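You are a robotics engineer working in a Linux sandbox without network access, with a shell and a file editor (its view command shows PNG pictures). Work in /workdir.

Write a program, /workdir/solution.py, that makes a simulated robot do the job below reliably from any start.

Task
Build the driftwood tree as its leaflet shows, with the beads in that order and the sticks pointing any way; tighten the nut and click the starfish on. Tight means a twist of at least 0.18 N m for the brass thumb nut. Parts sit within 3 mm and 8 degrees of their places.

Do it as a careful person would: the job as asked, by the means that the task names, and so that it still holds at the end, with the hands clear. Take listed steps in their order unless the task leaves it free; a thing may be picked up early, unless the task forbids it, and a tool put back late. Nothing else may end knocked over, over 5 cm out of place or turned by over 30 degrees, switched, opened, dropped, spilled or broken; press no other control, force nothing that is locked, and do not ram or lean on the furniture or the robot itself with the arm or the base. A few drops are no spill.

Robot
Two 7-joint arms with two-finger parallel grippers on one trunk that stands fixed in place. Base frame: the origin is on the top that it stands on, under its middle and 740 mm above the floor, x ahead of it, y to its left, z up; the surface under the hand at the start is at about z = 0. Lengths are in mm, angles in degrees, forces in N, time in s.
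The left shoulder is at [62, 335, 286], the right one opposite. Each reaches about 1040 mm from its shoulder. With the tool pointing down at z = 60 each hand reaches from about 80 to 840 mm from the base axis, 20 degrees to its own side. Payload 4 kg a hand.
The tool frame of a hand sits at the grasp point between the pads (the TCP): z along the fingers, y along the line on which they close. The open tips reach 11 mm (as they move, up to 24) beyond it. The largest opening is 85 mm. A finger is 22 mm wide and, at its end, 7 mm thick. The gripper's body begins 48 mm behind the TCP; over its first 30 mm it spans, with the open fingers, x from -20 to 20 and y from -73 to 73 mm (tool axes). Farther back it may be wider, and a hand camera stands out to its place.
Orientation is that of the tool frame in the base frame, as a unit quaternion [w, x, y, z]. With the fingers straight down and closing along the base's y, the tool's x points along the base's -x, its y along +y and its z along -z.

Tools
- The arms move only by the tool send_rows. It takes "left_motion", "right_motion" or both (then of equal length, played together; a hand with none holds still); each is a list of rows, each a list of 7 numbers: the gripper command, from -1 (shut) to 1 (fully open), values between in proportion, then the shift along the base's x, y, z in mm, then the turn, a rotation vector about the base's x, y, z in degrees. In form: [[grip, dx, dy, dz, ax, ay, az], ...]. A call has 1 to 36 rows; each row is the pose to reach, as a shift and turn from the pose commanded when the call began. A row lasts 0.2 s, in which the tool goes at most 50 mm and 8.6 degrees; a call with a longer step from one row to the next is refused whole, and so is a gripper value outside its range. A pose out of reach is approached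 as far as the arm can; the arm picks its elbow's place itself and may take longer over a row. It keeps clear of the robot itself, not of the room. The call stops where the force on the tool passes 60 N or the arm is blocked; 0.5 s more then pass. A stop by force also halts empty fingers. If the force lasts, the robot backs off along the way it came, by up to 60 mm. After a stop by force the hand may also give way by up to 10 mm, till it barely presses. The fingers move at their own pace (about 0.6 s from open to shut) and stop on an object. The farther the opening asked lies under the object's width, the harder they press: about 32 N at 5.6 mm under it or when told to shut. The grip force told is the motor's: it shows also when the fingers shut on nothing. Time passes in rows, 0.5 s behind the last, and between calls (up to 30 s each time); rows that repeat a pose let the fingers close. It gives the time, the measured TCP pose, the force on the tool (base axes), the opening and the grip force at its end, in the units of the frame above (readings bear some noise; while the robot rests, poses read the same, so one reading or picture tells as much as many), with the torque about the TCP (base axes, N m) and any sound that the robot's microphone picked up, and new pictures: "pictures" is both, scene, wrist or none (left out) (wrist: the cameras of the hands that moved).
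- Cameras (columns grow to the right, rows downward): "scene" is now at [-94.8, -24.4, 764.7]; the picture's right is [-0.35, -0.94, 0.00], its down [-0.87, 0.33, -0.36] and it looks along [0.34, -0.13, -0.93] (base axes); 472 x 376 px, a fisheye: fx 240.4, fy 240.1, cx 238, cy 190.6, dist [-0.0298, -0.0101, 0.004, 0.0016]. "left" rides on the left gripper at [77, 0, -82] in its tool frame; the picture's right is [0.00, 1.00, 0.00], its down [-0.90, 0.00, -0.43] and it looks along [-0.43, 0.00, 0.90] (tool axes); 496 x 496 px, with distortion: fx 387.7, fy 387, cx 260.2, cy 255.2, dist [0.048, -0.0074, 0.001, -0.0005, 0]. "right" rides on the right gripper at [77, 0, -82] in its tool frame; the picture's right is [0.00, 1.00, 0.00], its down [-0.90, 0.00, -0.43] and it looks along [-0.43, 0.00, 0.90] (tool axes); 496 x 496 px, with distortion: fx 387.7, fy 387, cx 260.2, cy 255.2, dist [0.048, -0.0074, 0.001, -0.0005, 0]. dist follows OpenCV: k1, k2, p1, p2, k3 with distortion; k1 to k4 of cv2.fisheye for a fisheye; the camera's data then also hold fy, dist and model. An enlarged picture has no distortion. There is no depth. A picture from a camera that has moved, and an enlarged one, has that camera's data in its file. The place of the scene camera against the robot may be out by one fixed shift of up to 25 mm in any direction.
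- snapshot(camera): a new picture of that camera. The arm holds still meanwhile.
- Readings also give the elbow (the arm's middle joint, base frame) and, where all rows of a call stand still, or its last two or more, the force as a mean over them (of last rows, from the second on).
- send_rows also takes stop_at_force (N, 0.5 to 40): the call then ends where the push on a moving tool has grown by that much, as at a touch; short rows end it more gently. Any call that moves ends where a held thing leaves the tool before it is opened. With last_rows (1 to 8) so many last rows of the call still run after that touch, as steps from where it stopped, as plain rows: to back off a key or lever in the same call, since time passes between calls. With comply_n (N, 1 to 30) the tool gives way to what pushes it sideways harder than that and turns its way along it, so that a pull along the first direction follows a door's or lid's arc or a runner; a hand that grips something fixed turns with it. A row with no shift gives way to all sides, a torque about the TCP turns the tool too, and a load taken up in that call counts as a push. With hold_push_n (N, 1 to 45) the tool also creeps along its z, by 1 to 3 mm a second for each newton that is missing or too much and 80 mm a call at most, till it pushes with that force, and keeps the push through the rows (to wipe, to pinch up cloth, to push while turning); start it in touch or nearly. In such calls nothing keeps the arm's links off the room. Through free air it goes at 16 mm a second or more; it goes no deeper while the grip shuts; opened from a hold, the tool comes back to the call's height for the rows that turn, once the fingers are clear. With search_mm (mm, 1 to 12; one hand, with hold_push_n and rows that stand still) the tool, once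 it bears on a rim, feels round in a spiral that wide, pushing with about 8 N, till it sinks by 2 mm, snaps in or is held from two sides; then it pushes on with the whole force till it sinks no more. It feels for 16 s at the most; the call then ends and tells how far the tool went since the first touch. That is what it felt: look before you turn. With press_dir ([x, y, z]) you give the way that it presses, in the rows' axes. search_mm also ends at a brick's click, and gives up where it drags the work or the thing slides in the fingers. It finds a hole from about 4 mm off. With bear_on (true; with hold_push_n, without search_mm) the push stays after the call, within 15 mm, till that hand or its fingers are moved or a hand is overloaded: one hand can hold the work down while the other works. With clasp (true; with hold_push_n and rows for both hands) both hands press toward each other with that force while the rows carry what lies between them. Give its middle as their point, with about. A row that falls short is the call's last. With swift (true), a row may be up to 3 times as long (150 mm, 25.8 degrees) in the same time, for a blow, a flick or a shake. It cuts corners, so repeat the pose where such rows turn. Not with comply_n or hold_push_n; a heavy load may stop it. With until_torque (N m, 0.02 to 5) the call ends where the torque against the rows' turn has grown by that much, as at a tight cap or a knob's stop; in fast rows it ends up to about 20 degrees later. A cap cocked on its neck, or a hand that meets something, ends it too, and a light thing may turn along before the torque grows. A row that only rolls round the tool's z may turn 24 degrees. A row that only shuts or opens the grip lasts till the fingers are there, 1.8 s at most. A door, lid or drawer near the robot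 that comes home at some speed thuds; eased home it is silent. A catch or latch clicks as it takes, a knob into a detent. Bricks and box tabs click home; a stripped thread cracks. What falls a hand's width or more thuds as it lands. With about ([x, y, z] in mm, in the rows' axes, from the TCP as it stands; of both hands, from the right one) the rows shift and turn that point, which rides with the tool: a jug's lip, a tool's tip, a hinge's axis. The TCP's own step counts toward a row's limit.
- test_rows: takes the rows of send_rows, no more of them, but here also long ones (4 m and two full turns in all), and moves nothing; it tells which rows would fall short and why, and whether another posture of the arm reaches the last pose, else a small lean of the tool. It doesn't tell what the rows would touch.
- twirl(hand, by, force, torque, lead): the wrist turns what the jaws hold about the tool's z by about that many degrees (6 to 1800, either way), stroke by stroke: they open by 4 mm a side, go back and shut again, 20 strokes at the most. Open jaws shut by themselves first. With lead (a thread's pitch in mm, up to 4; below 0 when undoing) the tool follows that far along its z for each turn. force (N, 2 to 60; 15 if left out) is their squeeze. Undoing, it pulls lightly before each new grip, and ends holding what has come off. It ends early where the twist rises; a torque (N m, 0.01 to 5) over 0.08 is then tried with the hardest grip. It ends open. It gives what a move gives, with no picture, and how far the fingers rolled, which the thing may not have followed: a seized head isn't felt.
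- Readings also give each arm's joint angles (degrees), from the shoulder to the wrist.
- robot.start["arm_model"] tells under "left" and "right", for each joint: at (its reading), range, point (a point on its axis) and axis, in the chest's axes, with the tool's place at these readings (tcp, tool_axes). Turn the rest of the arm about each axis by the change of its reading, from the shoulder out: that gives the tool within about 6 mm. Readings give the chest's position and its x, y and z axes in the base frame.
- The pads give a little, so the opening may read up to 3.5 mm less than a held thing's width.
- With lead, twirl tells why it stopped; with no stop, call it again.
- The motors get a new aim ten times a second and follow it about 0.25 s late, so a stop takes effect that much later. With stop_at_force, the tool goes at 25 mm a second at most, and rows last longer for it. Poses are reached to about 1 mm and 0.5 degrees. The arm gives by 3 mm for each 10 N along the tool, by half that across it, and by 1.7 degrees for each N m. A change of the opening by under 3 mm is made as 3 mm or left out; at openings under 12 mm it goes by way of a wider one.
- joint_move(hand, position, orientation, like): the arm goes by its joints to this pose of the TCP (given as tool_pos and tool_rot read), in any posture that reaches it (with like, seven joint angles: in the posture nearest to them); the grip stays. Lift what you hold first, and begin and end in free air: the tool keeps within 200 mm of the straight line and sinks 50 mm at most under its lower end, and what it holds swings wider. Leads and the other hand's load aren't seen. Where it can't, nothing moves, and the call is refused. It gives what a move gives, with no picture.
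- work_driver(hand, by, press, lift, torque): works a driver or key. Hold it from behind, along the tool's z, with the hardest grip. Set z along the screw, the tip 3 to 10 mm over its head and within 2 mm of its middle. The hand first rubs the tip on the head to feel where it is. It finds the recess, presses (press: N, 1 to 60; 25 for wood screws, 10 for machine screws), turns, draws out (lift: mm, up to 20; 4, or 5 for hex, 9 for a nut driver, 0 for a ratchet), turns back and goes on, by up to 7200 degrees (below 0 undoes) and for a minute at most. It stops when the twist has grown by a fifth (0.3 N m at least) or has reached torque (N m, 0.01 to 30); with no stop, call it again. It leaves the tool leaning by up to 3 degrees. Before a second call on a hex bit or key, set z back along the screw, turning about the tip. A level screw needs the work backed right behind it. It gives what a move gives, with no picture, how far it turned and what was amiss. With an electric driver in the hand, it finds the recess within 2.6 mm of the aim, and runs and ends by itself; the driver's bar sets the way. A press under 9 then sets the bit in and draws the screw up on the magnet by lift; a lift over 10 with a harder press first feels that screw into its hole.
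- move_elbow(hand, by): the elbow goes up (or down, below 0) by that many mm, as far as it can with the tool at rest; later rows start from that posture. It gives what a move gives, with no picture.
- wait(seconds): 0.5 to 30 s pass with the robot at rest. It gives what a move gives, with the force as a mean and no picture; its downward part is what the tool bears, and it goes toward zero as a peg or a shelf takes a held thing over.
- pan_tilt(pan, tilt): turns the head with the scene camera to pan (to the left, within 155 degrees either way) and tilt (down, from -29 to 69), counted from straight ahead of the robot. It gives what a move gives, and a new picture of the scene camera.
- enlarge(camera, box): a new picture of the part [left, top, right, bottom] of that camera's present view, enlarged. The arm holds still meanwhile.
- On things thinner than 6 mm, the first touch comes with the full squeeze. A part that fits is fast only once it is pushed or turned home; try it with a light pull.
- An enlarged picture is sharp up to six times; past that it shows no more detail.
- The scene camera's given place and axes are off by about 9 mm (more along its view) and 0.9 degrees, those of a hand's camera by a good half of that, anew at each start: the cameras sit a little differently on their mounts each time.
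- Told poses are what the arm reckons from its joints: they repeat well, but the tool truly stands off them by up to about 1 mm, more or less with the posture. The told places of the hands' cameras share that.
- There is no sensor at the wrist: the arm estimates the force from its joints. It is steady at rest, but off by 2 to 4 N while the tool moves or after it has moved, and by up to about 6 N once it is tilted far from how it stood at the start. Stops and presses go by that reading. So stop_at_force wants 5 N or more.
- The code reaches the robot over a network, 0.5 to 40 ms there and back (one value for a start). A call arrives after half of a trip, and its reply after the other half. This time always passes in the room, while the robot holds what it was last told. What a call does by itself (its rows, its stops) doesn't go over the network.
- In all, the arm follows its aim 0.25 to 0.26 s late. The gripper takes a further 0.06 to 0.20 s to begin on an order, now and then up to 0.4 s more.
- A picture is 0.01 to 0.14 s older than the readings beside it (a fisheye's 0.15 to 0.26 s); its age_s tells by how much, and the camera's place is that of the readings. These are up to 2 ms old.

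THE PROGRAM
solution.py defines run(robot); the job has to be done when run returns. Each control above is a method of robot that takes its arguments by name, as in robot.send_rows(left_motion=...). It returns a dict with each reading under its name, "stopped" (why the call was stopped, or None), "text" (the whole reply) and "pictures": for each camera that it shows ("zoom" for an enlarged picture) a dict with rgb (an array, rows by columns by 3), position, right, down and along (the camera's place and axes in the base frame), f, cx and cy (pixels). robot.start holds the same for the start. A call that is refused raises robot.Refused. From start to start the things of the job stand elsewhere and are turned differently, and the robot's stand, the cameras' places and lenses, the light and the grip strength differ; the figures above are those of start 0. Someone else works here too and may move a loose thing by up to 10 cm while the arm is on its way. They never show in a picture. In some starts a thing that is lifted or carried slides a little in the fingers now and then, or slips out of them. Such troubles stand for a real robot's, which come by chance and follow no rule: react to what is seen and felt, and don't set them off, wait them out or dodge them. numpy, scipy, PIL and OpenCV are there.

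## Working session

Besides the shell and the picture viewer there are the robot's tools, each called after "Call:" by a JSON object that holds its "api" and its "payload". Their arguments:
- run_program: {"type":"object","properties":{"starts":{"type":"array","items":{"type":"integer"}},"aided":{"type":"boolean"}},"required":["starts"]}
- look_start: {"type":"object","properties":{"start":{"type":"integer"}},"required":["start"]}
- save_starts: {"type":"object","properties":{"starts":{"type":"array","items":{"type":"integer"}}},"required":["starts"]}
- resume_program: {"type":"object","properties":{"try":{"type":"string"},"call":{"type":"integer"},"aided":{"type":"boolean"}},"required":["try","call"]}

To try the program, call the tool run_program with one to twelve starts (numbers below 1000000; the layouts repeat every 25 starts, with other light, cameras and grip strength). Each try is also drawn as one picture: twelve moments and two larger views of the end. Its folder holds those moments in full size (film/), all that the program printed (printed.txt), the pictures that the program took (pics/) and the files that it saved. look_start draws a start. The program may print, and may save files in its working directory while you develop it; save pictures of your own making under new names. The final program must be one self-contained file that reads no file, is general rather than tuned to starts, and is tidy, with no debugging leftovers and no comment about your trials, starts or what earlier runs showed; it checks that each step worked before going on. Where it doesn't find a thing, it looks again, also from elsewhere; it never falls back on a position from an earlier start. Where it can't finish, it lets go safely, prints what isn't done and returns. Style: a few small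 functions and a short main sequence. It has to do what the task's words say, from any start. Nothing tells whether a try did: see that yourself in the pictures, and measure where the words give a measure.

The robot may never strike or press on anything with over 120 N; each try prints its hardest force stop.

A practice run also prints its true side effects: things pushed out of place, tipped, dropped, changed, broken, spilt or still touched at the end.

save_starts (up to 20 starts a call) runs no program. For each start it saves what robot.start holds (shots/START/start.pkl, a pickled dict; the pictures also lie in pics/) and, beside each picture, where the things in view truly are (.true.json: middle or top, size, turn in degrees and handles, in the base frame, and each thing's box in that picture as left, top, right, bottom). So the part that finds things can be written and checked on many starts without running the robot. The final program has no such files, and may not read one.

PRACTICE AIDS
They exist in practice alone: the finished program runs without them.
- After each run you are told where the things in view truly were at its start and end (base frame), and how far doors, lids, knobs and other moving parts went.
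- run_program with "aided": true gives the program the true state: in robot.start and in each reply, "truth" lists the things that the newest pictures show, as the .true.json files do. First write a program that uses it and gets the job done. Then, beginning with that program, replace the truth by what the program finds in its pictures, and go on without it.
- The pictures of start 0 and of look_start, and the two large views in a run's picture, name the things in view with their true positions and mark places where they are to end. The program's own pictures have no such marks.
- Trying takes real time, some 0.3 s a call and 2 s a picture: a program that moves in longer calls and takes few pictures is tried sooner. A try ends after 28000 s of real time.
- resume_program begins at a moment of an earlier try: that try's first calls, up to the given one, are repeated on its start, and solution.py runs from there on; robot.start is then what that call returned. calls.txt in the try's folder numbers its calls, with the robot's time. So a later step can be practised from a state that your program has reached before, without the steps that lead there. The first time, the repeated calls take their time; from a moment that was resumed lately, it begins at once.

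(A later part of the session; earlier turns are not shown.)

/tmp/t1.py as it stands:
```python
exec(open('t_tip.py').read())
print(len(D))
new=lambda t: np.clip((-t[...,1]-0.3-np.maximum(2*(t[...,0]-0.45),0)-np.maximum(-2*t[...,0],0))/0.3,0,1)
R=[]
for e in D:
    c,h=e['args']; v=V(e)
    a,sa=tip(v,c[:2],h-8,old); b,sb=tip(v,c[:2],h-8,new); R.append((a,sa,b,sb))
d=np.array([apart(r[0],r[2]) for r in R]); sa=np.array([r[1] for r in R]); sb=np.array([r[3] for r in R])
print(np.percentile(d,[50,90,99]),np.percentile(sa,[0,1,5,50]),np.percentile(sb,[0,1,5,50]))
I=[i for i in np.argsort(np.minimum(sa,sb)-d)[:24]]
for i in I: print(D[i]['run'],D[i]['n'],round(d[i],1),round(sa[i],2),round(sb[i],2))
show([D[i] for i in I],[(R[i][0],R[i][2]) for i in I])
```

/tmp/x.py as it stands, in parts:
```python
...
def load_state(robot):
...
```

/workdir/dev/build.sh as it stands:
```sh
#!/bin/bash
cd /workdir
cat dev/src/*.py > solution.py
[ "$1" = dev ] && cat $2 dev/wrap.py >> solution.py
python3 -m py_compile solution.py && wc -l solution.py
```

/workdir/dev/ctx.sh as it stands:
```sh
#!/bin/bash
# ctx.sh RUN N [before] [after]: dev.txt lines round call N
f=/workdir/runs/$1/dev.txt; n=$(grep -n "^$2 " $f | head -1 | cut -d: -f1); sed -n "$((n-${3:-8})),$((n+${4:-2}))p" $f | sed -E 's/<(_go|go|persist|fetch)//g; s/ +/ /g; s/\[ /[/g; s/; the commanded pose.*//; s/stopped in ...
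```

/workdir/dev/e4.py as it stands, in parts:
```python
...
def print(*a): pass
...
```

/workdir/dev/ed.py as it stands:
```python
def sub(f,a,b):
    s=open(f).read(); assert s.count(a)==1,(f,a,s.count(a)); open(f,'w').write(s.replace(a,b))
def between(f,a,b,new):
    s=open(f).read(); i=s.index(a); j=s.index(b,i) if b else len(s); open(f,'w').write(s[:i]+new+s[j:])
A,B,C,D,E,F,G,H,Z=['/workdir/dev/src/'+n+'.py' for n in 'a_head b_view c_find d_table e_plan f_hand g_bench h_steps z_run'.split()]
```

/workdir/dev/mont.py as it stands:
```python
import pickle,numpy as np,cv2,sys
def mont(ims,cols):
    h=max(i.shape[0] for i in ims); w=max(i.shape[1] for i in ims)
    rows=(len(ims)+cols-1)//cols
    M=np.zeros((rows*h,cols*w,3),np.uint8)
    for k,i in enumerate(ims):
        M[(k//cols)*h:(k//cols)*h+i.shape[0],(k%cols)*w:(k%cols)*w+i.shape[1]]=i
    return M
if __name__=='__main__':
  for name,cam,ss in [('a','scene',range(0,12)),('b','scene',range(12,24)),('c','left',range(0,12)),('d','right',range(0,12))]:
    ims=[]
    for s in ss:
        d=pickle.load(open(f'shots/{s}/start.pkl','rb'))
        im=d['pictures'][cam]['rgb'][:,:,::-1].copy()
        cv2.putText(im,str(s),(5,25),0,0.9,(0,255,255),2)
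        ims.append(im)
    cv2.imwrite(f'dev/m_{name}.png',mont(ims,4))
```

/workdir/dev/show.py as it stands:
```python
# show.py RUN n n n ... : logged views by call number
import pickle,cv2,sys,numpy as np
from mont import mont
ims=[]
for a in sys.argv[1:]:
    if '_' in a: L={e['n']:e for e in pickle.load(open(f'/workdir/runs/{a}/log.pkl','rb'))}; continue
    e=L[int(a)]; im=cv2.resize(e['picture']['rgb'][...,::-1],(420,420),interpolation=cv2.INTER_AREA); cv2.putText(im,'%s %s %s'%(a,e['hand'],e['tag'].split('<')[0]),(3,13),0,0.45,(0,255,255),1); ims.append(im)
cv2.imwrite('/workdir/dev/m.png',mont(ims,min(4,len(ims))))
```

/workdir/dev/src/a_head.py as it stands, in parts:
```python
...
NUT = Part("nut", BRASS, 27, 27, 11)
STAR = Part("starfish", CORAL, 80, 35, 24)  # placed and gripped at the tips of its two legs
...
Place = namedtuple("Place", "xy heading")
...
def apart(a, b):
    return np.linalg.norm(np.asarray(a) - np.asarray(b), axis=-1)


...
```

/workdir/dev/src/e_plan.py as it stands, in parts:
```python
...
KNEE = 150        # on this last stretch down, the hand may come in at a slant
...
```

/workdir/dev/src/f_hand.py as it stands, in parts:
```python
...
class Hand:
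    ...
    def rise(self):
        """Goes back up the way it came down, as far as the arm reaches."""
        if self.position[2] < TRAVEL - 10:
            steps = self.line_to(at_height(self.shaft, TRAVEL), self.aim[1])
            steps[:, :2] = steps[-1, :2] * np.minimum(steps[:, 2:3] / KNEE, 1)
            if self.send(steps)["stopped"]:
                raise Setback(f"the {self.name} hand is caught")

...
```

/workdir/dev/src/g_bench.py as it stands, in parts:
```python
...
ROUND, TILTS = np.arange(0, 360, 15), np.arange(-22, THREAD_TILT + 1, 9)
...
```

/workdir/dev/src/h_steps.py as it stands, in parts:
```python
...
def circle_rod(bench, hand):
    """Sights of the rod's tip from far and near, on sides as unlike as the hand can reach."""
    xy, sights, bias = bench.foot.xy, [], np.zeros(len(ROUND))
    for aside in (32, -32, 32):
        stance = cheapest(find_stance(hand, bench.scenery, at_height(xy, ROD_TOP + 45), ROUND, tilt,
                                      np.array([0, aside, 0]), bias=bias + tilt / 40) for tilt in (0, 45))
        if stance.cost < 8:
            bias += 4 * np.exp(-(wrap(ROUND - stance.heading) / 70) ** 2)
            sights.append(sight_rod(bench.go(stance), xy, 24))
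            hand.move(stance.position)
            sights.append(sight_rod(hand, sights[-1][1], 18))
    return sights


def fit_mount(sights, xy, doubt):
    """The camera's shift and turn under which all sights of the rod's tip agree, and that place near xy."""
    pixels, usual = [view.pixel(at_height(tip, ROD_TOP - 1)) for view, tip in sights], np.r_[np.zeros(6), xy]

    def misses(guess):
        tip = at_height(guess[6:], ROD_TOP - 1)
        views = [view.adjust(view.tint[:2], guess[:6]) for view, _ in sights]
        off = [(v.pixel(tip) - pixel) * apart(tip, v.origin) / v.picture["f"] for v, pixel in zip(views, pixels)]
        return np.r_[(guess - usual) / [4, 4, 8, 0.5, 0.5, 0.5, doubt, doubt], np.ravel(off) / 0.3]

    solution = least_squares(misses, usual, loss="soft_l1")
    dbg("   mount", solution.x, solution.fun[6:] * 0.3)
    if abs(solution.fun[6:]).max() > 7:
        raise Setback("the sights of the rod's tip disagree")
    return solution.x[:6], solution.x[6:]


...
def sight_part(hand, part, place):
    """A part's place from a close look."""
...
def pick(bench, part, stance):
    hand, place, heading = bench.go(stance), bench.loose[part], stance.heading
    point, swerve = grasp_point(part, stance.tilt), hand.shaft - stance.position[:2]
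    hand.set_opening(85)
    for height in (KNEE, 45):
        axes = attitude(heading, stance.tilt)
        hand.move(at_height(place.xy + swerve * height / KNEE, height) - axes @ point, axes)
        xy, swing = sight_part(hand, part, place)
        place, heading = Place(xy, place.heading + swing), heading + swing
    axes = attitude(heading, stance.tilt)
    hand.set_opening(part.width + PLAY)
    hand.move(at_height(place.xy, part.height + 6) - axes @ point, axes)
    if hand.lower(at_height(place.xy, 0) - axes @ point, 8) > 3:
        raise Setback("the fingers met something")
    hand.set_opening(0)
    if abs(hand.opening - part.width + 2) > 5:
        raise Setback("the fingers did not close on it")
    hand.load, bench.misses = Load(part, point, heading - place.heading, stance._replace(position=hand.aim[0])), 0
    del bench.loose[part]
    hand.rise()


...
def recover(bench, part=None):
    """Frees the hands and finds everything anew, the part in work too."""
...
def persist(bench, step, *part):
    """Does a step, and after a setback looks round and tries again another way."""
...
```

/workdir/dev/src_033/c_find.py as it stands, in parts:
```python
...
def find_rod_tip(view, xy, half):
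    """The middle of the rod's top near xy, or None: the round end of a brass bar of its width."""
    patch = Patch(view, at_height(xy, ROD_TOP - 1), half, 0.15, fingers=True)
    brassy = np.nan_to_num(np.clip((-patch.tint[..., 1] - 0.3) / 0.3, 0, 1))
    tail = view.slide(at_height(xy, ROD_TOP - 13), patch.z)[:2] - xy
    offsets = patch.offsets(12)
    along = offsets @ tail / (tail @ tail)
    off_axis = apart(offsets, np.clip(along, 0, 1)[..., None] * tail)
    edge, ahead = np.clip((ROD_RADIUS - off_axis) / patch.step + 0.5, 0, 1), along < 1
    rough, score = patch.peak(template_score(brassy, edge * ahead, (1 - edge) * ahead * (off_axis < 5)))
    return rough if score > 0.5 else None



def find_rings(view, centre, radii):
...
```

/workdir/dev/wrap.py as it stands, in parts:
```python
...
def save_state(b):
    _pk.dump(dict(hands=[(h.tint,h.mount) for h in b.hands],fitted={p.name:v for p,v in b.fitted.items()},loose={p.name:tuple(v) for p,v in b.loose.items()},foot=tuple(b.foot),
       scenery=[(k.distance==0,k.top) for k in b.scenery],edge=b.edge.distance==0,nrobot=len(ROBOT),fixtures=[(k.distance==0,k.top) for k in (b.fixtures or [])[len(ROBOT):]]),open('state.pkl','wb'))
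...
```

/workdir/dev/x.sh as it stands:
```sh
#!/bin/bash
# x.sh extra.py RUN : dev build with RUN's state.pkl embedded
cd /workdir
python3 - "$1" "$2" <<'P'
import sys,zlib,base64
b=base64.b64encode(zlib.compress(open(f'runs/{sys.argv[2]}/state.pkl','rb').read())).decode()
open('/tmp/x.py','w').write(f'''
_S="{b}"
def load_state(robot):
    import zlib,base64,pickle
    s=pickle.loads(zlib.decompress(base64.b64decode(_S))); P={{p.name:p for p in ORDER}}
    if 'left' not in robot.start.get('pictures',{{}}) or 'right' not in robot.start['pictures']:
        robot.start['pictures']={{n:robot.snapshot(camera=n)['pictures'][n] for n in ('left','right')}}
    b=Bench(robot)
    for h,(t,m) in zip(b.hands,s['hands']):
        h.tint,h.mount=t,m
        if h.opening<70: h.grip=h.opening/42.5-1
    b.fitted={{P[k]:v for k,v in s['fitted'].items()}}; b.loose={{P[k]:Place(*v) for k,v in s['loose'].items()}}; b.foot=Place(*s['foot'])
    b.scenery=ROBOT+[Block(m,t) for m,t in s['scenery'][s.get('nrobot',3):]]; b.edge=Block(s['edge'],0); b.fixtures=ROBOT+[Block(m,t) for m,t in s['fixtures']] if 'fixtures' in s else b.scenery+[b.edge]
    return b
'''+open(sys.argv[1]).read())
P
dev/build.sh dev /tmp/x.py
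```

View /workdir/dev/m.png

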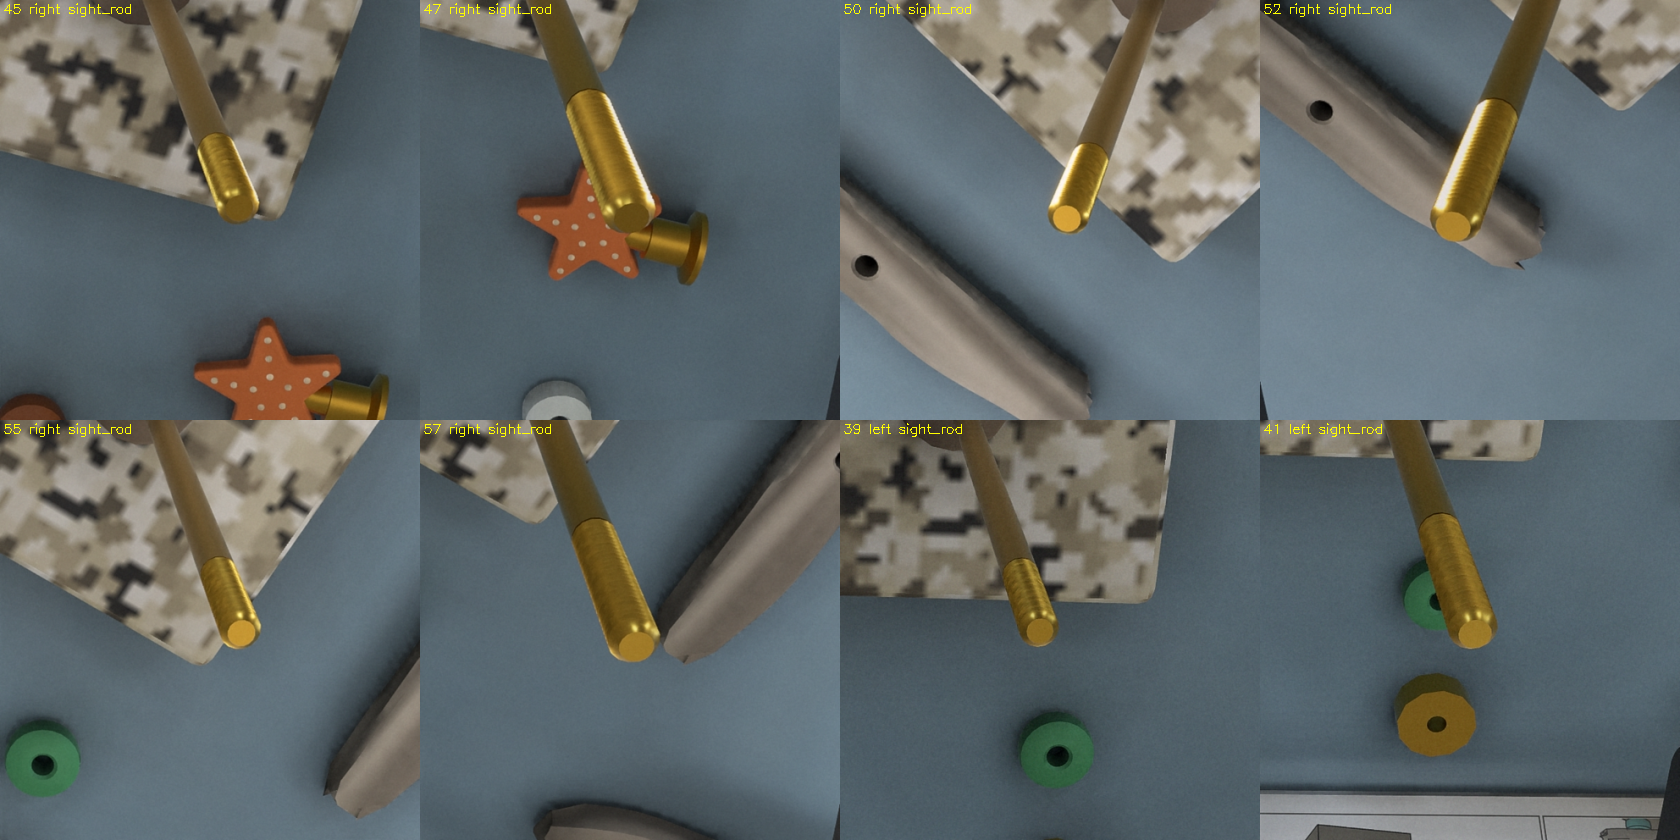

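```bash
cd /workdir/dev; time PYTHONPATH=. python3 /tmp/t1.py new | awk 'NR<3{print;next}{printf "%s; ", $0}'
```

```text
Traceback (most recent call last):
  File "/tmp/t1.py", line 1, in <module>
    exec(open('t_tip.py').read())
    ~~~~^^^^^^^^^^^^^^^^^^^^^^^^^
  File "<string>", line 1, in <module>
ModuleNotFoundError: No module named 'cv2'

real	0m0.110s
user	0m0.161s
sys	0m0.020s
```

View /workdir/dev/m.png

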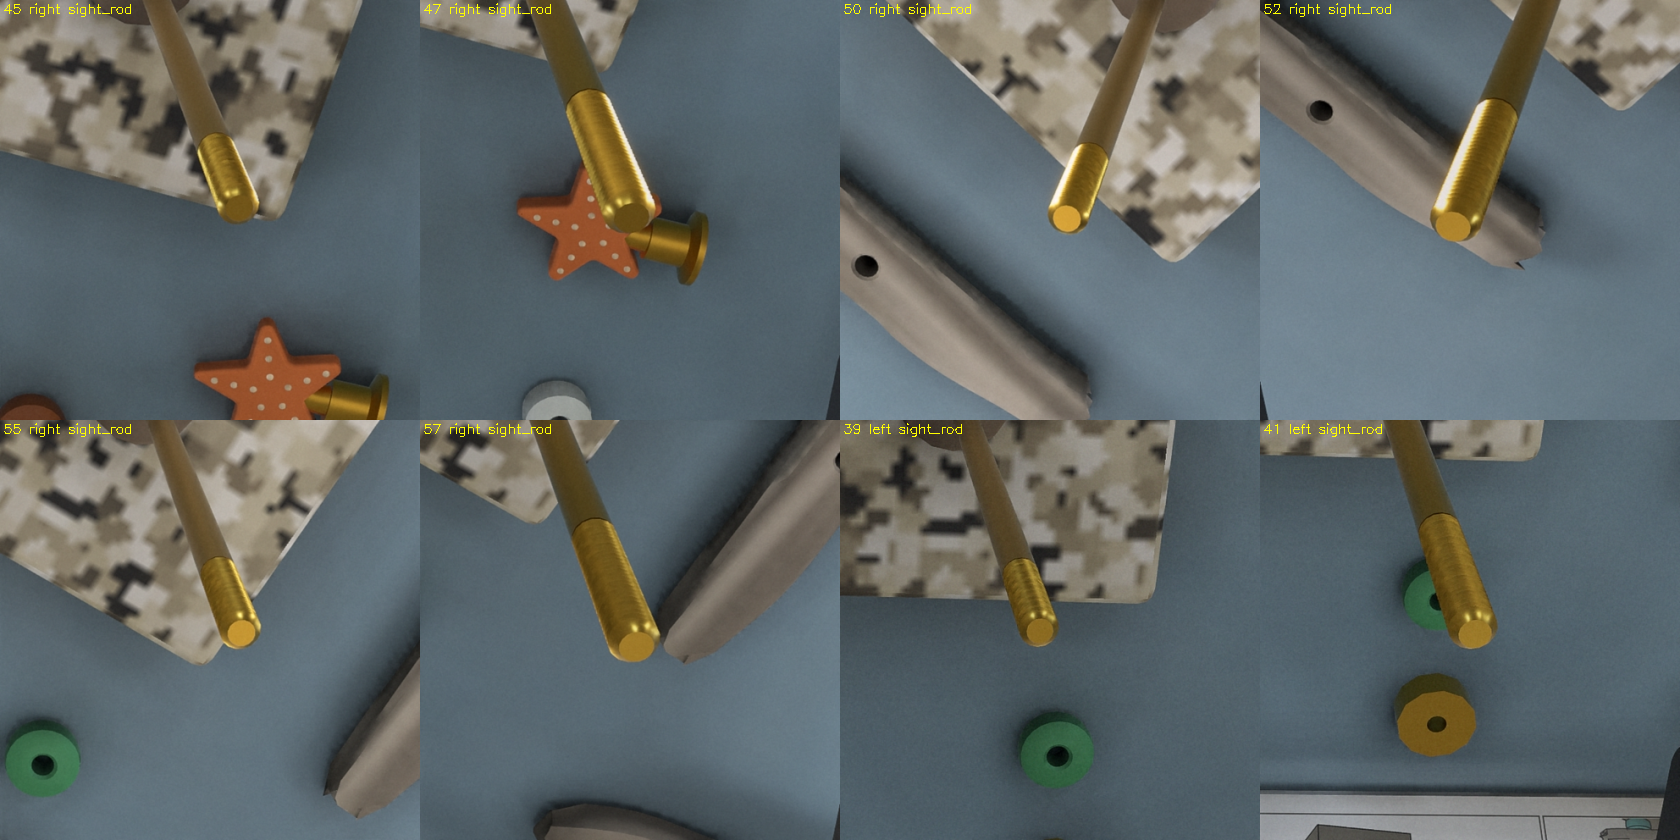

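```bash
cd /workdir/dev; echo $PYTHONPATH; cp /tmp/t1.py t1.py; time python3 t1.py new | awk 'NR<3{print;next}{printf "%s; ", $0}'
```

```text
1002
[0.         0.         9.25051158] [0.40956807 0.59950627 0.72623585 0.87483308] [0.40956807 0.61657931 0.74836825 0.87641519]
037_start372 446 9.9 0.6 0.73; 037_start372 104 9.5 0.6 0.73; 037_start372 275 9.5 0.6 0.74; 037_start372 332 9.5 0.61 0.75; 037_start372 617 9.5 0.61 0.75; 037_start372 560 9.4 0.6 0.75; 037_start372 674 9.3 0.61 0.75; 037_start372 389 9.3 0.61 0.76; 037_start372 161 9.3 0.61 0.76; 037_start372 218 9.3 0.61 0.76; 037_start372 47 9.3 0.6 0.74; 037_start372 503 9.1 0.61 0.77; 033_start311 33 0.0 0.41 0.41; 033_start313 34 0.0 0.45 0.45; 036_start322 34 0.0 0.49 0.49; 036_start329 40 0.0 0.56 0.56; 037_start350 457 0.0 0.57 0.57; 037_start360 405 0.0 0.57 0.57; 033_start302 462 0.0 0.59 0.59; 037_start366 554 0.0 0.59 0.59; 033_start307 532 0.0 0.6 0.6; 036_start322 62 0.2 0.76 0.94; 037_start353 467 0.0 0.62 0.62; 035_start309 203 0.0 0.62 0.62; 
real	0m41.459s
user	0m38.565s
sys	0m2.864s
```

View /workdir/dev/m.png

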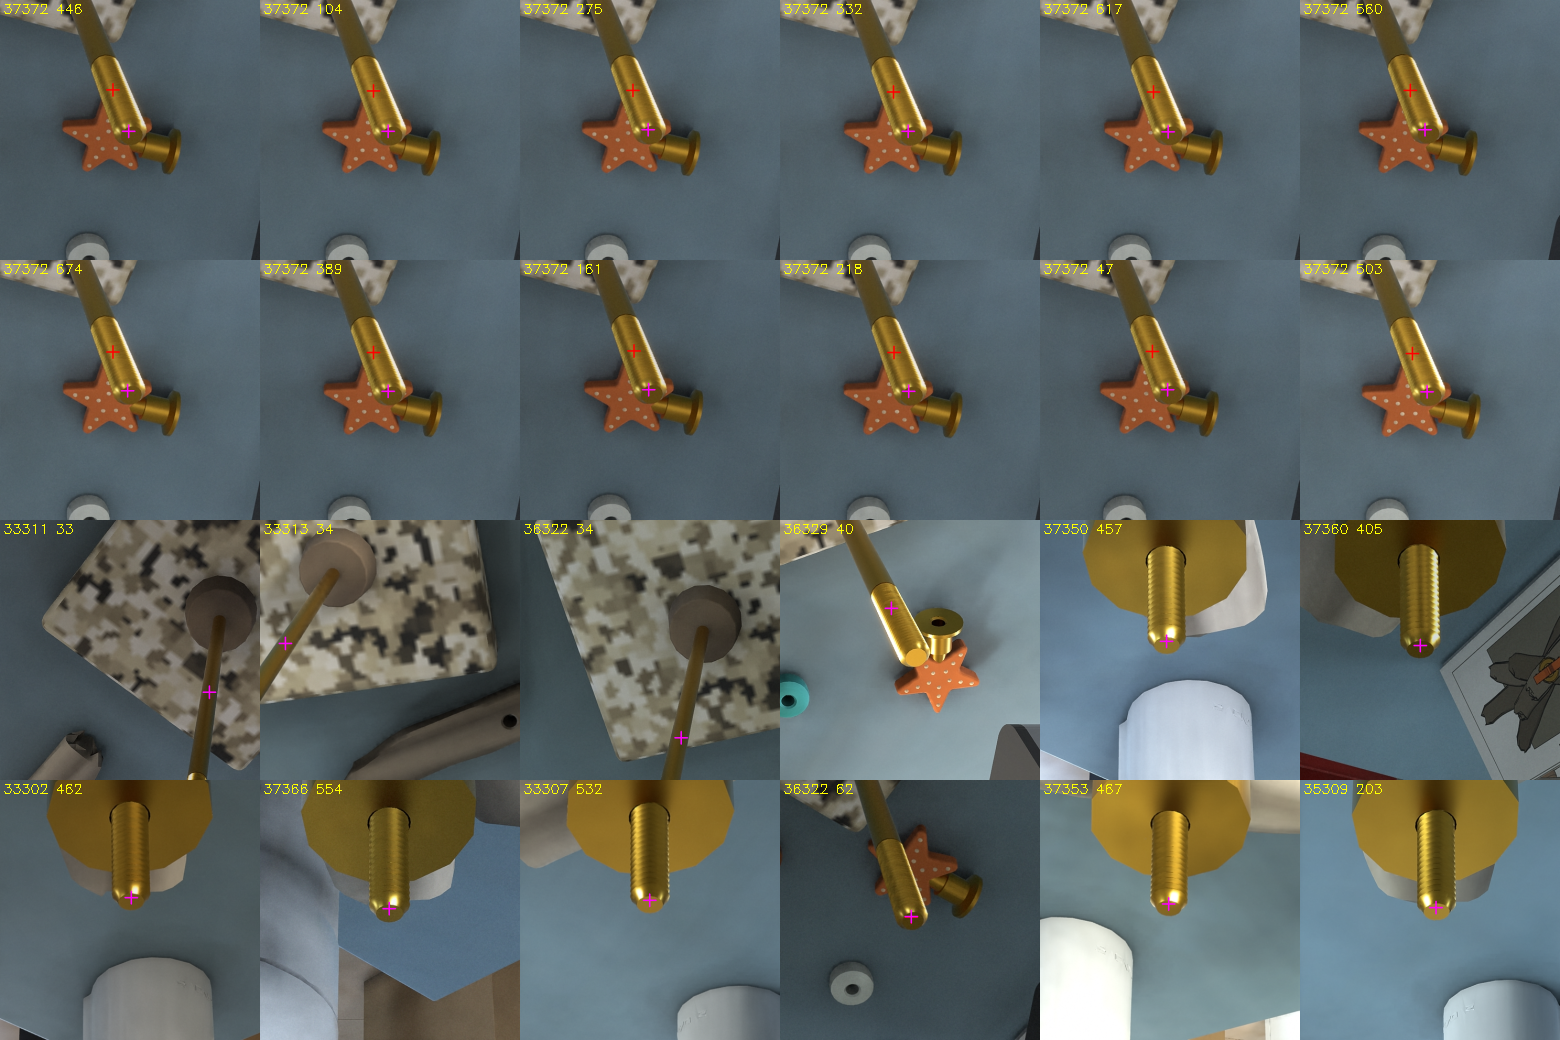

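```bash
cd /workdir; cat > dev/edit1.py <<'E'
from ed import *
sub(C,'''    brassy = np.nan_to_num(np.clip((-patch.tint[..., 1] - 0.3) / 0.3, 0, 1))
''','''    off_hue = np.maximum(abs(patch.tint[..., 0] - 0.22) - 0.22, 0)
    brassy = np.nan_to_num(np.clip((-patch.tint[..., 1] - 2 * off_hue - 0.3) / 0.3, 0, 1))
''')
sub(C,'''    return rough if score > 0.5 else None


''','''    return rough if score > 0.5 else None

''')
sub(H,'''    solution = least_squares(misses, usual, loss="soft_l1")
''','''    solution = least_squares(misses, least_squares(misses, usual, loss="soft_l1").x, loss="cauchy")
''')
sub(H,'''    if abs(solution.fun[6:]).max() > 7:''','''    if np.sum(apart(solution.fun[6:].reshape(-1, 2), 0) > 6) > len(sights) // 5:''')
sub(H,'''xy, sights, bias = bench.foot.xy, [], np.zeros(len(ROUND))''','''xy, sights, bias = bench.foot.xy, [], bench.dice.uniform(0, 0.5, len(ROUND))''')
E
python3 dev/edit1.py; W=150 dev/ctx.sh 037_start369 114 6 4;  W=150 dev/ctx.sh 037_start369 144 4 4; W=150 dev/ctx.sh 037_start369 182 10 4; W=150 dev/ctx.sh 037_start369 283 4 4;
```

```text
109 r move<thread<fit [320.2 -82.6 99.3] w 53.2 F [-0.4 -0.5 -1.8] q [-19 56 -46 108 -9 51 122] 
110 r rise<thread<fit [306.2 -70.5 360.1] w 53.2 F [-1.2 -1.6 -0.9] q [-26 30 -60 93 -22 83 107] 
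 top share green bead 80.6
 stance right cost 2.8 head 77.4 tilt 50 [176.9 -372.1 24.8] [58 -12 112 112 -26 97 133]
112 r hop<swing<pick [254.9 -389.3 360.5] w 53.2 F [2.8 -0.1 -0.5] q [50 -14 105 113 -24 97 133] 
113 r set_opening<pick<thread<fit [254.9 -389.4 360.4] w 85.2 F [2.4 -0.8 -0.3] q [51 -15 105 113 -24 97 132] 
114 r move<pick<thread<fit [254.8 -389.5 174.4] w 85.2 F [0.4 -1.4 1.5] q [74 -40 125 129 -8 59 132] 
 SETBACK it is not where it was
116 r set_opening<let_go<free_hands<recover [254.7 -389.6 174.9] w 85.2 F [0.7 -0.5 0.9] q [74 -40 125 129 -8 59 132] 
117 r rise<free_hands<recover [254.8 -389.3 360.1] w 85.2 F [1.9 -1.2 -2.5] q [50 -14 105 113 -24 97 133] 
118 l set_opening<tour<survey<recover [330. 559.9 460.2] w 85.2 F [1.7 -1.8 0.4] q [-50 -10 1 93 -13 76 32] 
140 r hop<swing<tour [380. -559.5 450.3] w 85.2 F [1.8 0.2 -1. ] q [52 -10 95 84 -12 84 64] 
 stance right cost 4.2 head 77.6 tilt 50 [176.8 -372.3 24.8] [59 -12 112 112 -26 97 133]
142 r hop<swing<pick [254.5 -389.9 359.5] w 85.2 F [3.1 -2.7 -0.3] q [52 -14 106 113 -23 97 133] 
143 r set_opening<pick<thread<fit [254.6 -390. 359.5] w 85.2 F [3.1 -2.6 -0.3] q [52 -14 106 113 -23 97 133] 
144 r move<pick<thread<fit [255.1 -389.2 174.8] w 85.2 F [3. 0.3 -0.1] q [74 -40 125 129 -8 59 132] 
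 SETBACK it is not where it was
146 r set_opening<let_go<free_hands<recover [254.9 -389.5 175.2] w 85.2 F [2.5 0.3 -0.6] q [74 -40 124 129 -8 59 132] 
147 r rise<free_hands<recover [254.7 -390.3 359.8] w 85.2 F [1.8 -1.2 -1.5] q [51 -14 105 113 -23 97 132] 
148 l set_opening<tour<survey<recover [330.4 559.7 460.1] w 85.2 F [1. -1.1 -0.1] q [-50 -10 1 93 -13 76 32] 
 stance right cost 1.9 head 90.0 tilt 50 [193.4 -424.2 26.6] [72 -36 99 98 -10 97 113]
173 r hop<swing<come_down [270.9 -442.4 360.2] w 0.0 F [1.7 -2.8 1.7] q [69 -40 95 99 -6 98 110] 
174 r move<come_down<nudge<thread [271.1 -442.2 176.6] w 0.0 F [1.1 -1.4 0.2] q [77 -56 111 114 10 73 115] 
175 r move<come_down<nudge<thread [193.3 -424. 56.8] w 0.0 F [1.5 -0.9 -0.1] q [72 -67 125 125 27 59 120] 
176 r lower<nudge<thread<fit [193.2 -424.6 43.8] w 0.0 F [2.5 0.2 0.1] q [72 -68 126 125 28 58 119] 
177 r lower<nudge<thread<fit [173.6 -361.9 43.5] w 0.0 F [1.5 -0.9 -1. ] q [73 -67 129 137 32 46 115] 
178 r move<nudge<thread<fit [193.3 -424.4 43.9] w 0.0 F [0.2 0.1 -2. ] q [72 -68 126 125 28 58 120] 
179 r lower<nudge<thread<fit [193.1 -424.1 26.4] w 0.0 F [2.2 -1.4 2.6] q [73 -70 128 125 30 56 119] 
180 r lower<nudge<thread<fit [173.8 -362.8 26.9] w 0.0 F [2.6 -1.5 1.7] q [74 -70 132 136 35 45 114] 
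181 r move<nudge<thread<fit [193.3 -424.3 27.1] w 0.0 F [3.1 0.7 -1.2] q [73 -70 128 125 30 56 120] 
182 r rise<nudge<thread<fit [270.6 -441.5 359.9] w 0.0 F [1.6 -4.1 0. ] q [69 -40 95 99 -6 97 110] 
 SETBACK it cannot be gripped as it lies
183 r set_opening<let_go<free_hands<recover [270.8 -441.3 359.9] w 16.0 F [1.4 -4. -0.1] q [69 -40 95 99 -6 97 110] 
184 l set_opening<tour<survey<recover [329.9 560.3 460.5] w 85.2 F [2.5 -0.7 1.3] q [-50 -10 1 93 -13 76 32] 
 stance left cost 0.2 head -20.0 tilt 25 [230. 330. 450.] [-6 -36 7 106 -9 88 31]
 stance right cost 1.0 head 52.1 tilt 5 [151.6 201. 25.6] [60 34 -46 58 27 93 -46]
279 r hop<swing<pick [151.5 200.6 359.8] w 52.4 F [3. -1.5 0.2] q [60 35 -46 58 28 93 -45] 
280 r set_opening<pick<thread<fit [151.6 201.1 360.3] w 85.2 F [2.3 -2.1 -0.2] q [60 35 -46 58 28 93 -45] 
281 r move<pick<thread<fit [151.1 201.1 174.9] w 85.2 F [-0.1 -2.9 0.9] q [58 42 -42 83 33 64 -54] 
283 r move<pick<thread<fit [149.6 200.1 70.8] w 85.2 F [1.5 -2.5 1.5] q [60 49 -38 90 40 51 -60] 
 SETBACK it is not where it was
285 r set_opening<let_go<free_hands<recover [150.1 199.2 70.7] w 85.2 F [1.7 -1.2 1.1] q [60 49 -38 90 40 50 -60] 
286 r rise<free_hands<recover [151.4 200.8 360.5] w 85.2 F [-0.1 -0.6 -0.9] q [60 35 -46 58 27 92 -44] 
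287 l set_opening<tour<survey<recover [330.2 560. 460. ] w 85.2 F [0.4 -2.5 1.8] q [-49 -10 2 93 -13 76 32] 
```

```bash
cd /workdir; W=150 dev/ctx.sh 037_start353 475 14 3; grep -A3 "tops_the_tree\|top share starfish" runs/037_start353/dev.txt | tail -8 | cut -c1-150; echo; W=170 dev/ctx.sh 037_start363 128 10 6
```

```text
461 l hop<swing<locate_rod [379.4 -272.2 384.5] w 33.1 F [-3. 1.6 -2.2] q [37 42 -15 51 -36 75 43] 
462 l hop<swing<locate_rod [368.7 -214.9 395.8] w 33.1 F [-2.1 1.3 -0.6] q [35 34 -10 61 -40 76 13] 
463 l hop<swing<locate_rod [359.4 -153. 390.1] w 33.1 F [-2.6 0.2 -0.7] q [31 28 -8 72 -42 78 -19] 
464 l hop<swing<locate_rod [345.3 -89.5 373.1] w 33.1 F [-1.4 1.3 -2.9] q [28 22 -2 84 -46 79 -50] 
465 l hop<swing<locate_rod [331.4 -49.4 360.3] w 33.1 F [-1.9 0.9 -1.4] q [27 18 2 93 -48 79 -71] 
466 l move<locate_rod<thread<fit [315.5 -75.5 295.2] w 33.1 F [-2.4 3.3 -0.4] q [30 22 0 100 -52 69 -64] 
 rod off 0.3 0.1
468 l move<start_on_rod<thread<fit [331.2 -49.6 270.6] w 33.1 F [-3.5 0.8 -0.6] q [26 24 1 102 -52 69 -59] 
469 l move<start_on_rod<thread<fit [331.4 -49.9 255. ] w 33.1 F [-1.3 0. -0.1] q [26 26 1 104 -52 67 -56] 
470 l lower<start_on_rod<thread<fit [331.8 -49.6 243. ] w 33.1 F [-2.7 1.8 -0.8] q [26 27 0 104 -53 66 -55] 
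471 l lower<thread<fit [332. -49.2 240.6] w 33.1 F [-2.3 0.5 1. ] q [25 27 0 105 -53 66 -54] R1 TOUCH
472 l lower<thread<fit [332. -49.3 240.6] w 33.1 F [-1.9 0.4 0.8] q [26 27 0 105 -53 66 -54] R1 TOUCH
473 l set_opening<let_go<thread<fit [331.5 -50.2 240.3] w 63.7 F [-2.4 1.2 0.6] q [26 27 0 105 -53 66 -55] 
474 l move<thread<fit [344.5 -27.8 264.1] w 63.7 F [-0.3 1.3 -2. ] q [23 25 2 102 -51 71 -56] 
475 l rise<thread<fit [335.1 -42.9 360.4] w 63.7 F [-1.7 2.8 -2.5] q [25 18 1 93 -48 80 -70] 
 top share starfish 0.0
 SETBACK it is not seen on the tree
477 l set_opening<let_go<free_hands<recover [335.5 -41.9 360.4] w 79.6 F [-1.5 2.1 -2.1] q [25 18 1 93 -48 80 -70] 
   SETBACK it is not seen on the tree
477 l set_opening<let_go<free_hands<recover<persist t 964.4 [335.5 -41.9 360.4] w 79.6 F [-1.5  2.1 -2.1] q [ 25  18   1  93 -48  80 -70] 
478 l set_opening<tour<survey<recover<persist t 965.3 [335.5 -41.9 360.4] w 85.3 F [-1.5  2.1 -2.1] q [ 25  18   1  93 -48  80 -70] 
--
   top share starfish 45.8
   stance right cost 0.1 head 105.0 tilt 0 [323.8 -63.1 301.7] [46  9  0 87  0 84 59]
504 r hop<swing<go<_go<come_over t 1016.7 [323.3 -63.1 360.5] w 85.3 F [ 0.5 -1.5  0.1] q [45  8  0 88  0 84 60] 
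505 r set_opening<come_over<click_on<fit<persist t 1018.2 [323.3 -63.1 360.4] w 0.0 F [ 0.5 -1.5  0.1] q [45  8  0 88  0 84 60] 

120 l move<start_on_rod<thread<fit [316. 35.7 271.4] w 22.5 F [1.7 -0.4 -1.2] q [-17 39 -54 99 -20 70 111] 
121 l move<start_on_rod<thread<fit [316. 35.6 257.2] w 22.5 F [1.1 -2.4 -1. ] q [-17 40 -53 100 -19 68 112] 
122 l lower<start_on_rod<thread<fit [316. 35.9 244.7] w 22.5 F [2.4 -1.9 -0.5] q [-16 41 -53 101 -18 66 112] 
123 l lower<thread<fit [315.9 36. 85.1] w 22.5 F [1. -3.1 0.3] q [-12 58 -45 106 -12 47 121] 
124 l set_opening<let_go<thread<fit [315.9 36. 85.1] w 52.5 F [1.1 -3.1 0.3] q [-12 58 -45 106 -12 47 121] 
125 l move<thread<fit [327.7 48.3 99.5] w 52.5 F [0.3 -1.2 -1.5] q [-13 57 -45 105 -11 51 121] 
126 l rise<thread<fit [318.2 35.7 360.1] w 52.5 F [0.7 -0.9 0.1] q [-19 32 -57 89 -23 82 105] 
 top share green bead 81.9
 stance left cost 2.8 head 9.0 tilt 50 [292. -92.2 24.8] [57 32 -54 87 68 104 -124]
 SETBACK joint_move was refused: it found no way there; nothing moved
128 hop<swing<pick REFUSED
129 l hop<swing<pick [359. 86.4 323.5] w 52.5 F [-0.3 -1. -0.9] q [-17 31 -54 86 -9 85 73] 
130 l hop<swing<pick [387.4 130.3 306.5] w 52.5 F [-0.3 0.3 -2. ] q [-13 29 -52 84 3 87 40] 
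131 l hop<swing<pick [409.8 153.5 302.3] w 52.5 F [-0.6 -0.6 0.5] q [-7 28 -51 83 16 89 8] 
132 l hop<swing<pick [421. 143.6 308.5] w 52.5 F [-1.3 -1.7 -2.1] q [5 27 -48 82 28 92 -24] 
133 l hop<swing<pick [415.8 93.4 319.4] w 52.5 F [-0.5 -0.9 1.6] q [20 28 -49 84 41 94 -57] 
134 l hop<swing<pick [377.9 7.6 337. ] w 52.5 F [-0.6 -0.8 -1.1] q [38 30 -51 85 55 98 -91] 
```

```bash
cd /workdir/dev; python3 show.py 037_start369 115 145 282 284 037_start353 467 476 502 2>&1 | tail -1
```

```text
KeyError: 502
```

View /workdir/dev/m.png

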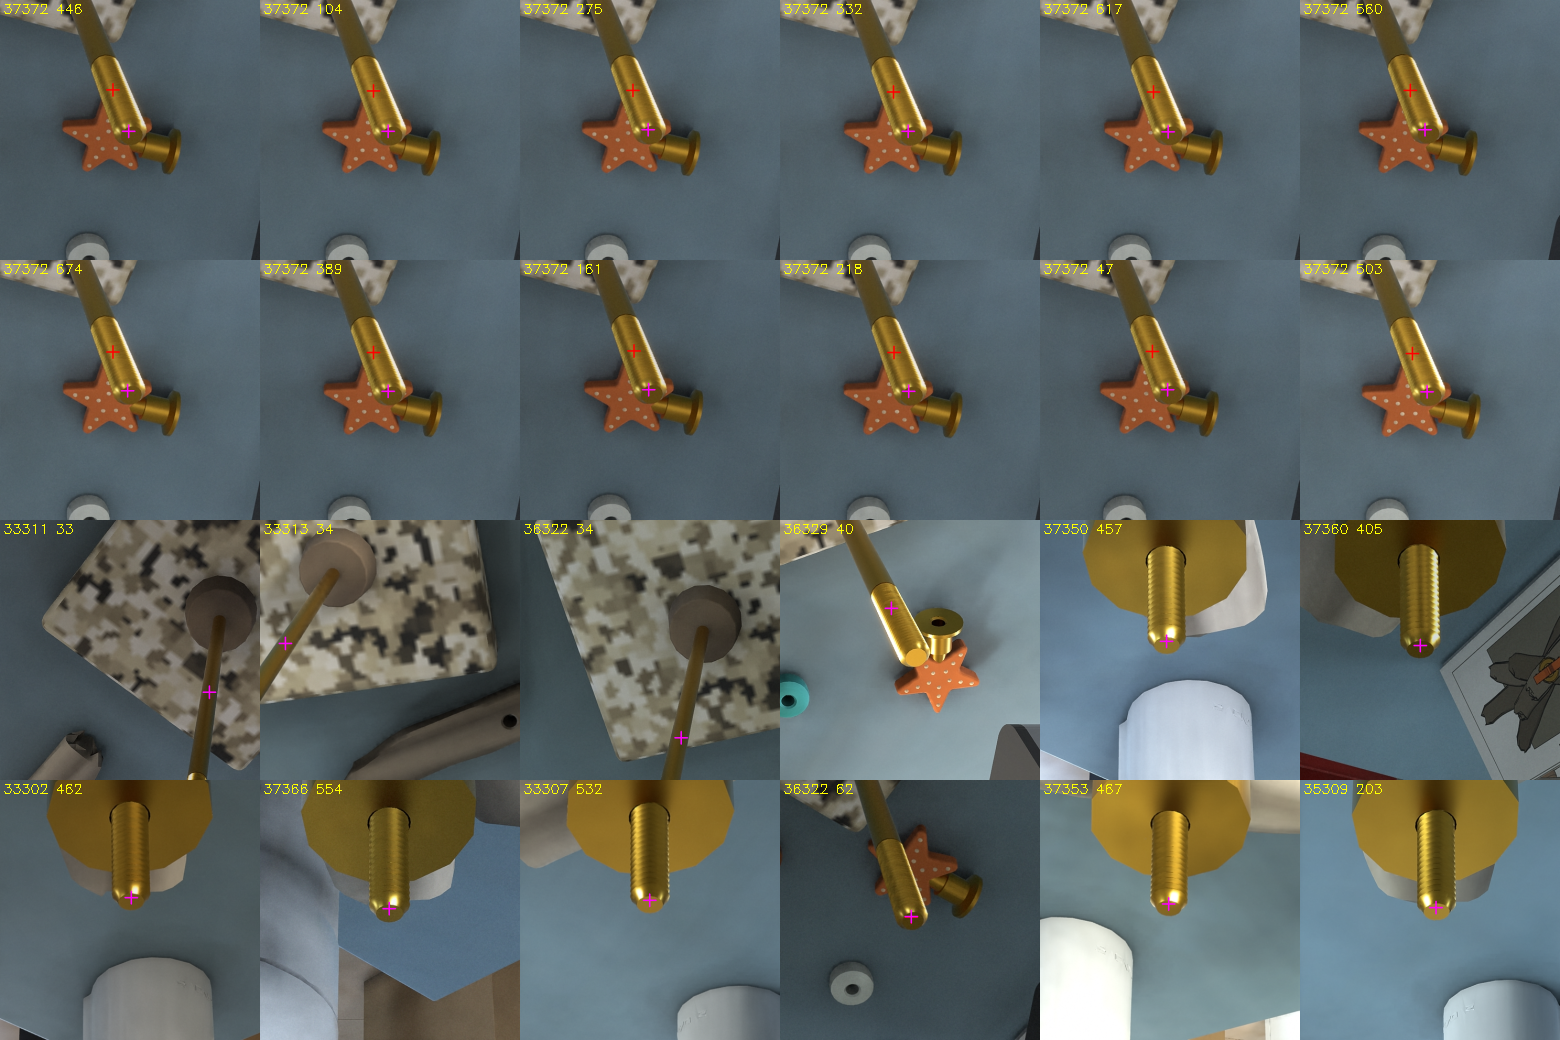

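```bash
cd /workdir/dev; python3 show.py 037_start369 115 282 284 037_start353 476 2>&1 | tail -1
```

```text
(no output)
```

View /workdir/dev/m.png

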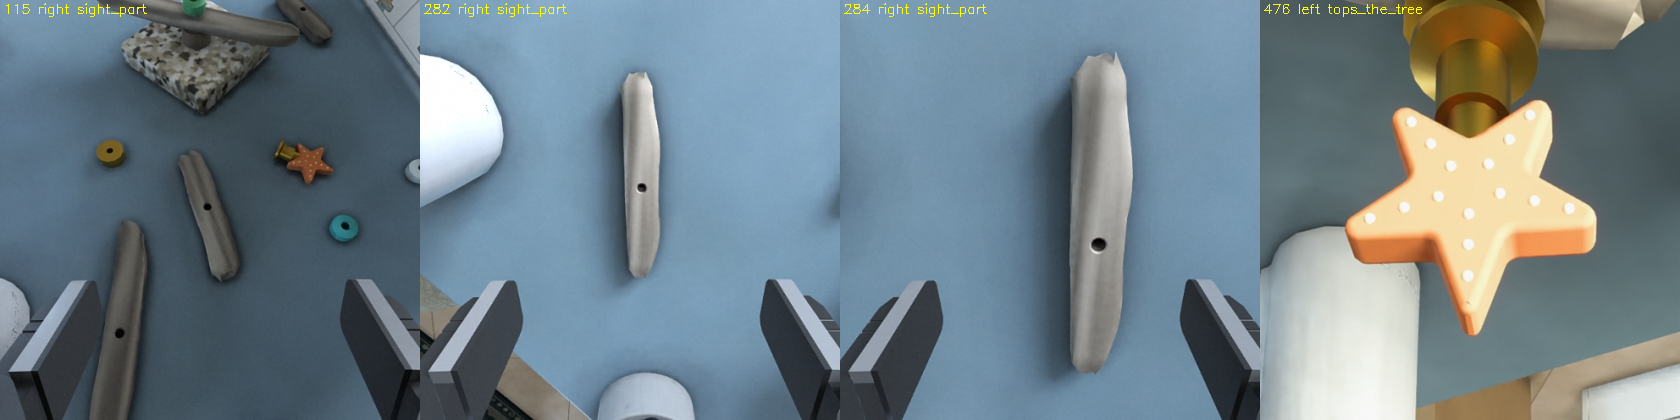

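```bash
cd /workdir; cat > dev/edit1.py <<'E'
from ed import *
sub(H,'''        xy, swing = sight_part(hand, part, place)
        place, heading = Place(xy, place.heading + swing), heading + swing
''','''        if height < KNEE or apart(swerve, 0) < 20:
            xy, swing = sight_part(hand, part, place)
            place, heading = Place(xy, place.heading + swing), heading + swing
''')
E
python3 dev/edit1.py; cat > dev/e_nut.py <<'E'
def run(robot):
    b=load_state(robot); b.loose.pop(NUT,None); b.fitted.pop(NUT,None)
    for h in b.hands: h.rise()
    recover(b,NUT)
    try: persist(b,fit,NUT); persist(b,fit,STAR)
    except Setback as e: print('Stopped',e)
    persist(b,withdraw); save_state(b)
E
dev/x.sh dev/e_nut.py 036_start334; W=140 dev/ctx.sh 036_start334 432 4 2
```

```text
1266 solution.py
430 l rise<pick<thread<fit [559.7 409.6 359.8] w 26.9 F [-0.1 1.8 0.8] q [-11 27 -3 61 1 92 98] 
 stance left cost 0.2 head 225.0 tilt 0 [334.8 1.1 227.1] [51 16 0 77 0 86 84]
431 l hop<swing<locate_rod [534.9 208.8 399.7] w 26.9 F [0.8 0.5 -0.6] q [14 20 -1 65 1 89 93] 
 SETBACK it slipped out of the fingers
432 l hop<swing<locate_rod [433.8 66.6 383.5] w 0.0 F [-0.4 -0.4 1. ] q [36 17 1 72 0 87 89] heard: thud | stopped (left hand): the held thi
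433 l set_opening<let_go<free_hands<recover [436.6 69.5 383. ] w 16.0 F [-0.1 0.4 0.6] q [35 17 1 72 0 87 89] 
434 l set_opening<tour<survey<recover [436.6 69.5 382.9] w 85.1 F [-0.1 0.4 0.6] q [35 17 1 72 0 87 89] 
```

Call:
{"api": "resume_program", "payload": {"try": "036_start334", "call": 432}}

```text
start 334: the program ran to its end; ended at 3538 s after 864 calls; force stops 0; side effects: none; picture: runs/038_start334/film.png
truly, at the start (base frame, mm): stone foot middle [333.0, 3.0, 114.0], turned -92.0 degrees; longest driftwood stick middle [444.0, 217.0, 8.0], turned 77.0 degrees; green sea glass bead middle [440.0, -126.0, 6.0], turned 174.0 degrees; long driftwood stick middle [193.0, -225.0, 8.0], turned 85.0 degrees; blue sea glass bead middle [406.0, -343.0, 6.0], turned -167.0 degrees; longish driftwood stick middle [220.0, 290.0, 8.0], turned 47.0 degrees; white sea glass bead middle [401.0, -232.0, 6.0], turned 108.0 degrees; shortish driftwood stick middle [522.0, -280.0, 8.0], turned -139.0 degrees; brown sea glass bead middle [333.0, -135.0, 6.0], turned 79.0 degrees; short driftwood stick middle [184.0, -31.0, 8.0], turned 72.0 degrees; shortest driftwood stick middle [275.0, 126.0, 8.0], turned 169.0 degrees; brass thumb nut middle [452.0, 25.0, 6.0], turned 10.0 degrees; starfish topper middle [315.0, -222.0, 8.0], turned -39.0 degrees; driftwood tree leaflet middle [631.0, 10.0, 133.0], turned -90.0 degrees
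truly, at the end (base frame, mm): stone foot middle [332.0, 3.0, 114.0], turned -93.0 degrees; longest driftwood stick middle [332.0, 2.0, 52.0], turned 43.0 degrees; long driftwood stick middle [332.0, 3.0, 80.0], turned 145.0 degrees; longish driftwood stick middle [333.0, 4.0, 108.0], turned 36.0 degrees; shortish driftwood stick middle [332.0, 4.0, 135.0], turned -40.0 degrees; short driftwood stick middle [332.0, 2.0, 163.0], turned -89.0 degrees; shortest driftwood stick middle [333.0, 2.0, 191.0], turned -32.0 degrees; brass thumb nut middle [332.0, 3.0, 204.0], turned 111.0 degrees; starfish topper middle [316.0, -223.0, 8.0], turned -39.0 degrees; palm trunk middle [260.0, 545.0, 37.0], turned -90.0 degrees; palm trunk middle [260.0, 485.0, 37.0], turned -90.0 degrees; palm crown middle [350.0, 519.0, 15.0], turned -90.0 degrees
26 no arm finds a free way there
51 no arm finds a free way there
87 it cannot be gripped as it lies
161 the fingers did not close on the nut
246 the fingers did not close on the nut
339 the fingers did not close on the nut
422 the fingers did not close on the nut
514 the fingers did not close on the nut
598 the fingers did not close on the nut
687 the fingers did not close on the nut
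770 the fingers did not close on the nut
859 the fingers did not close on the nut
Stopped the fingers did not close on the nut
```

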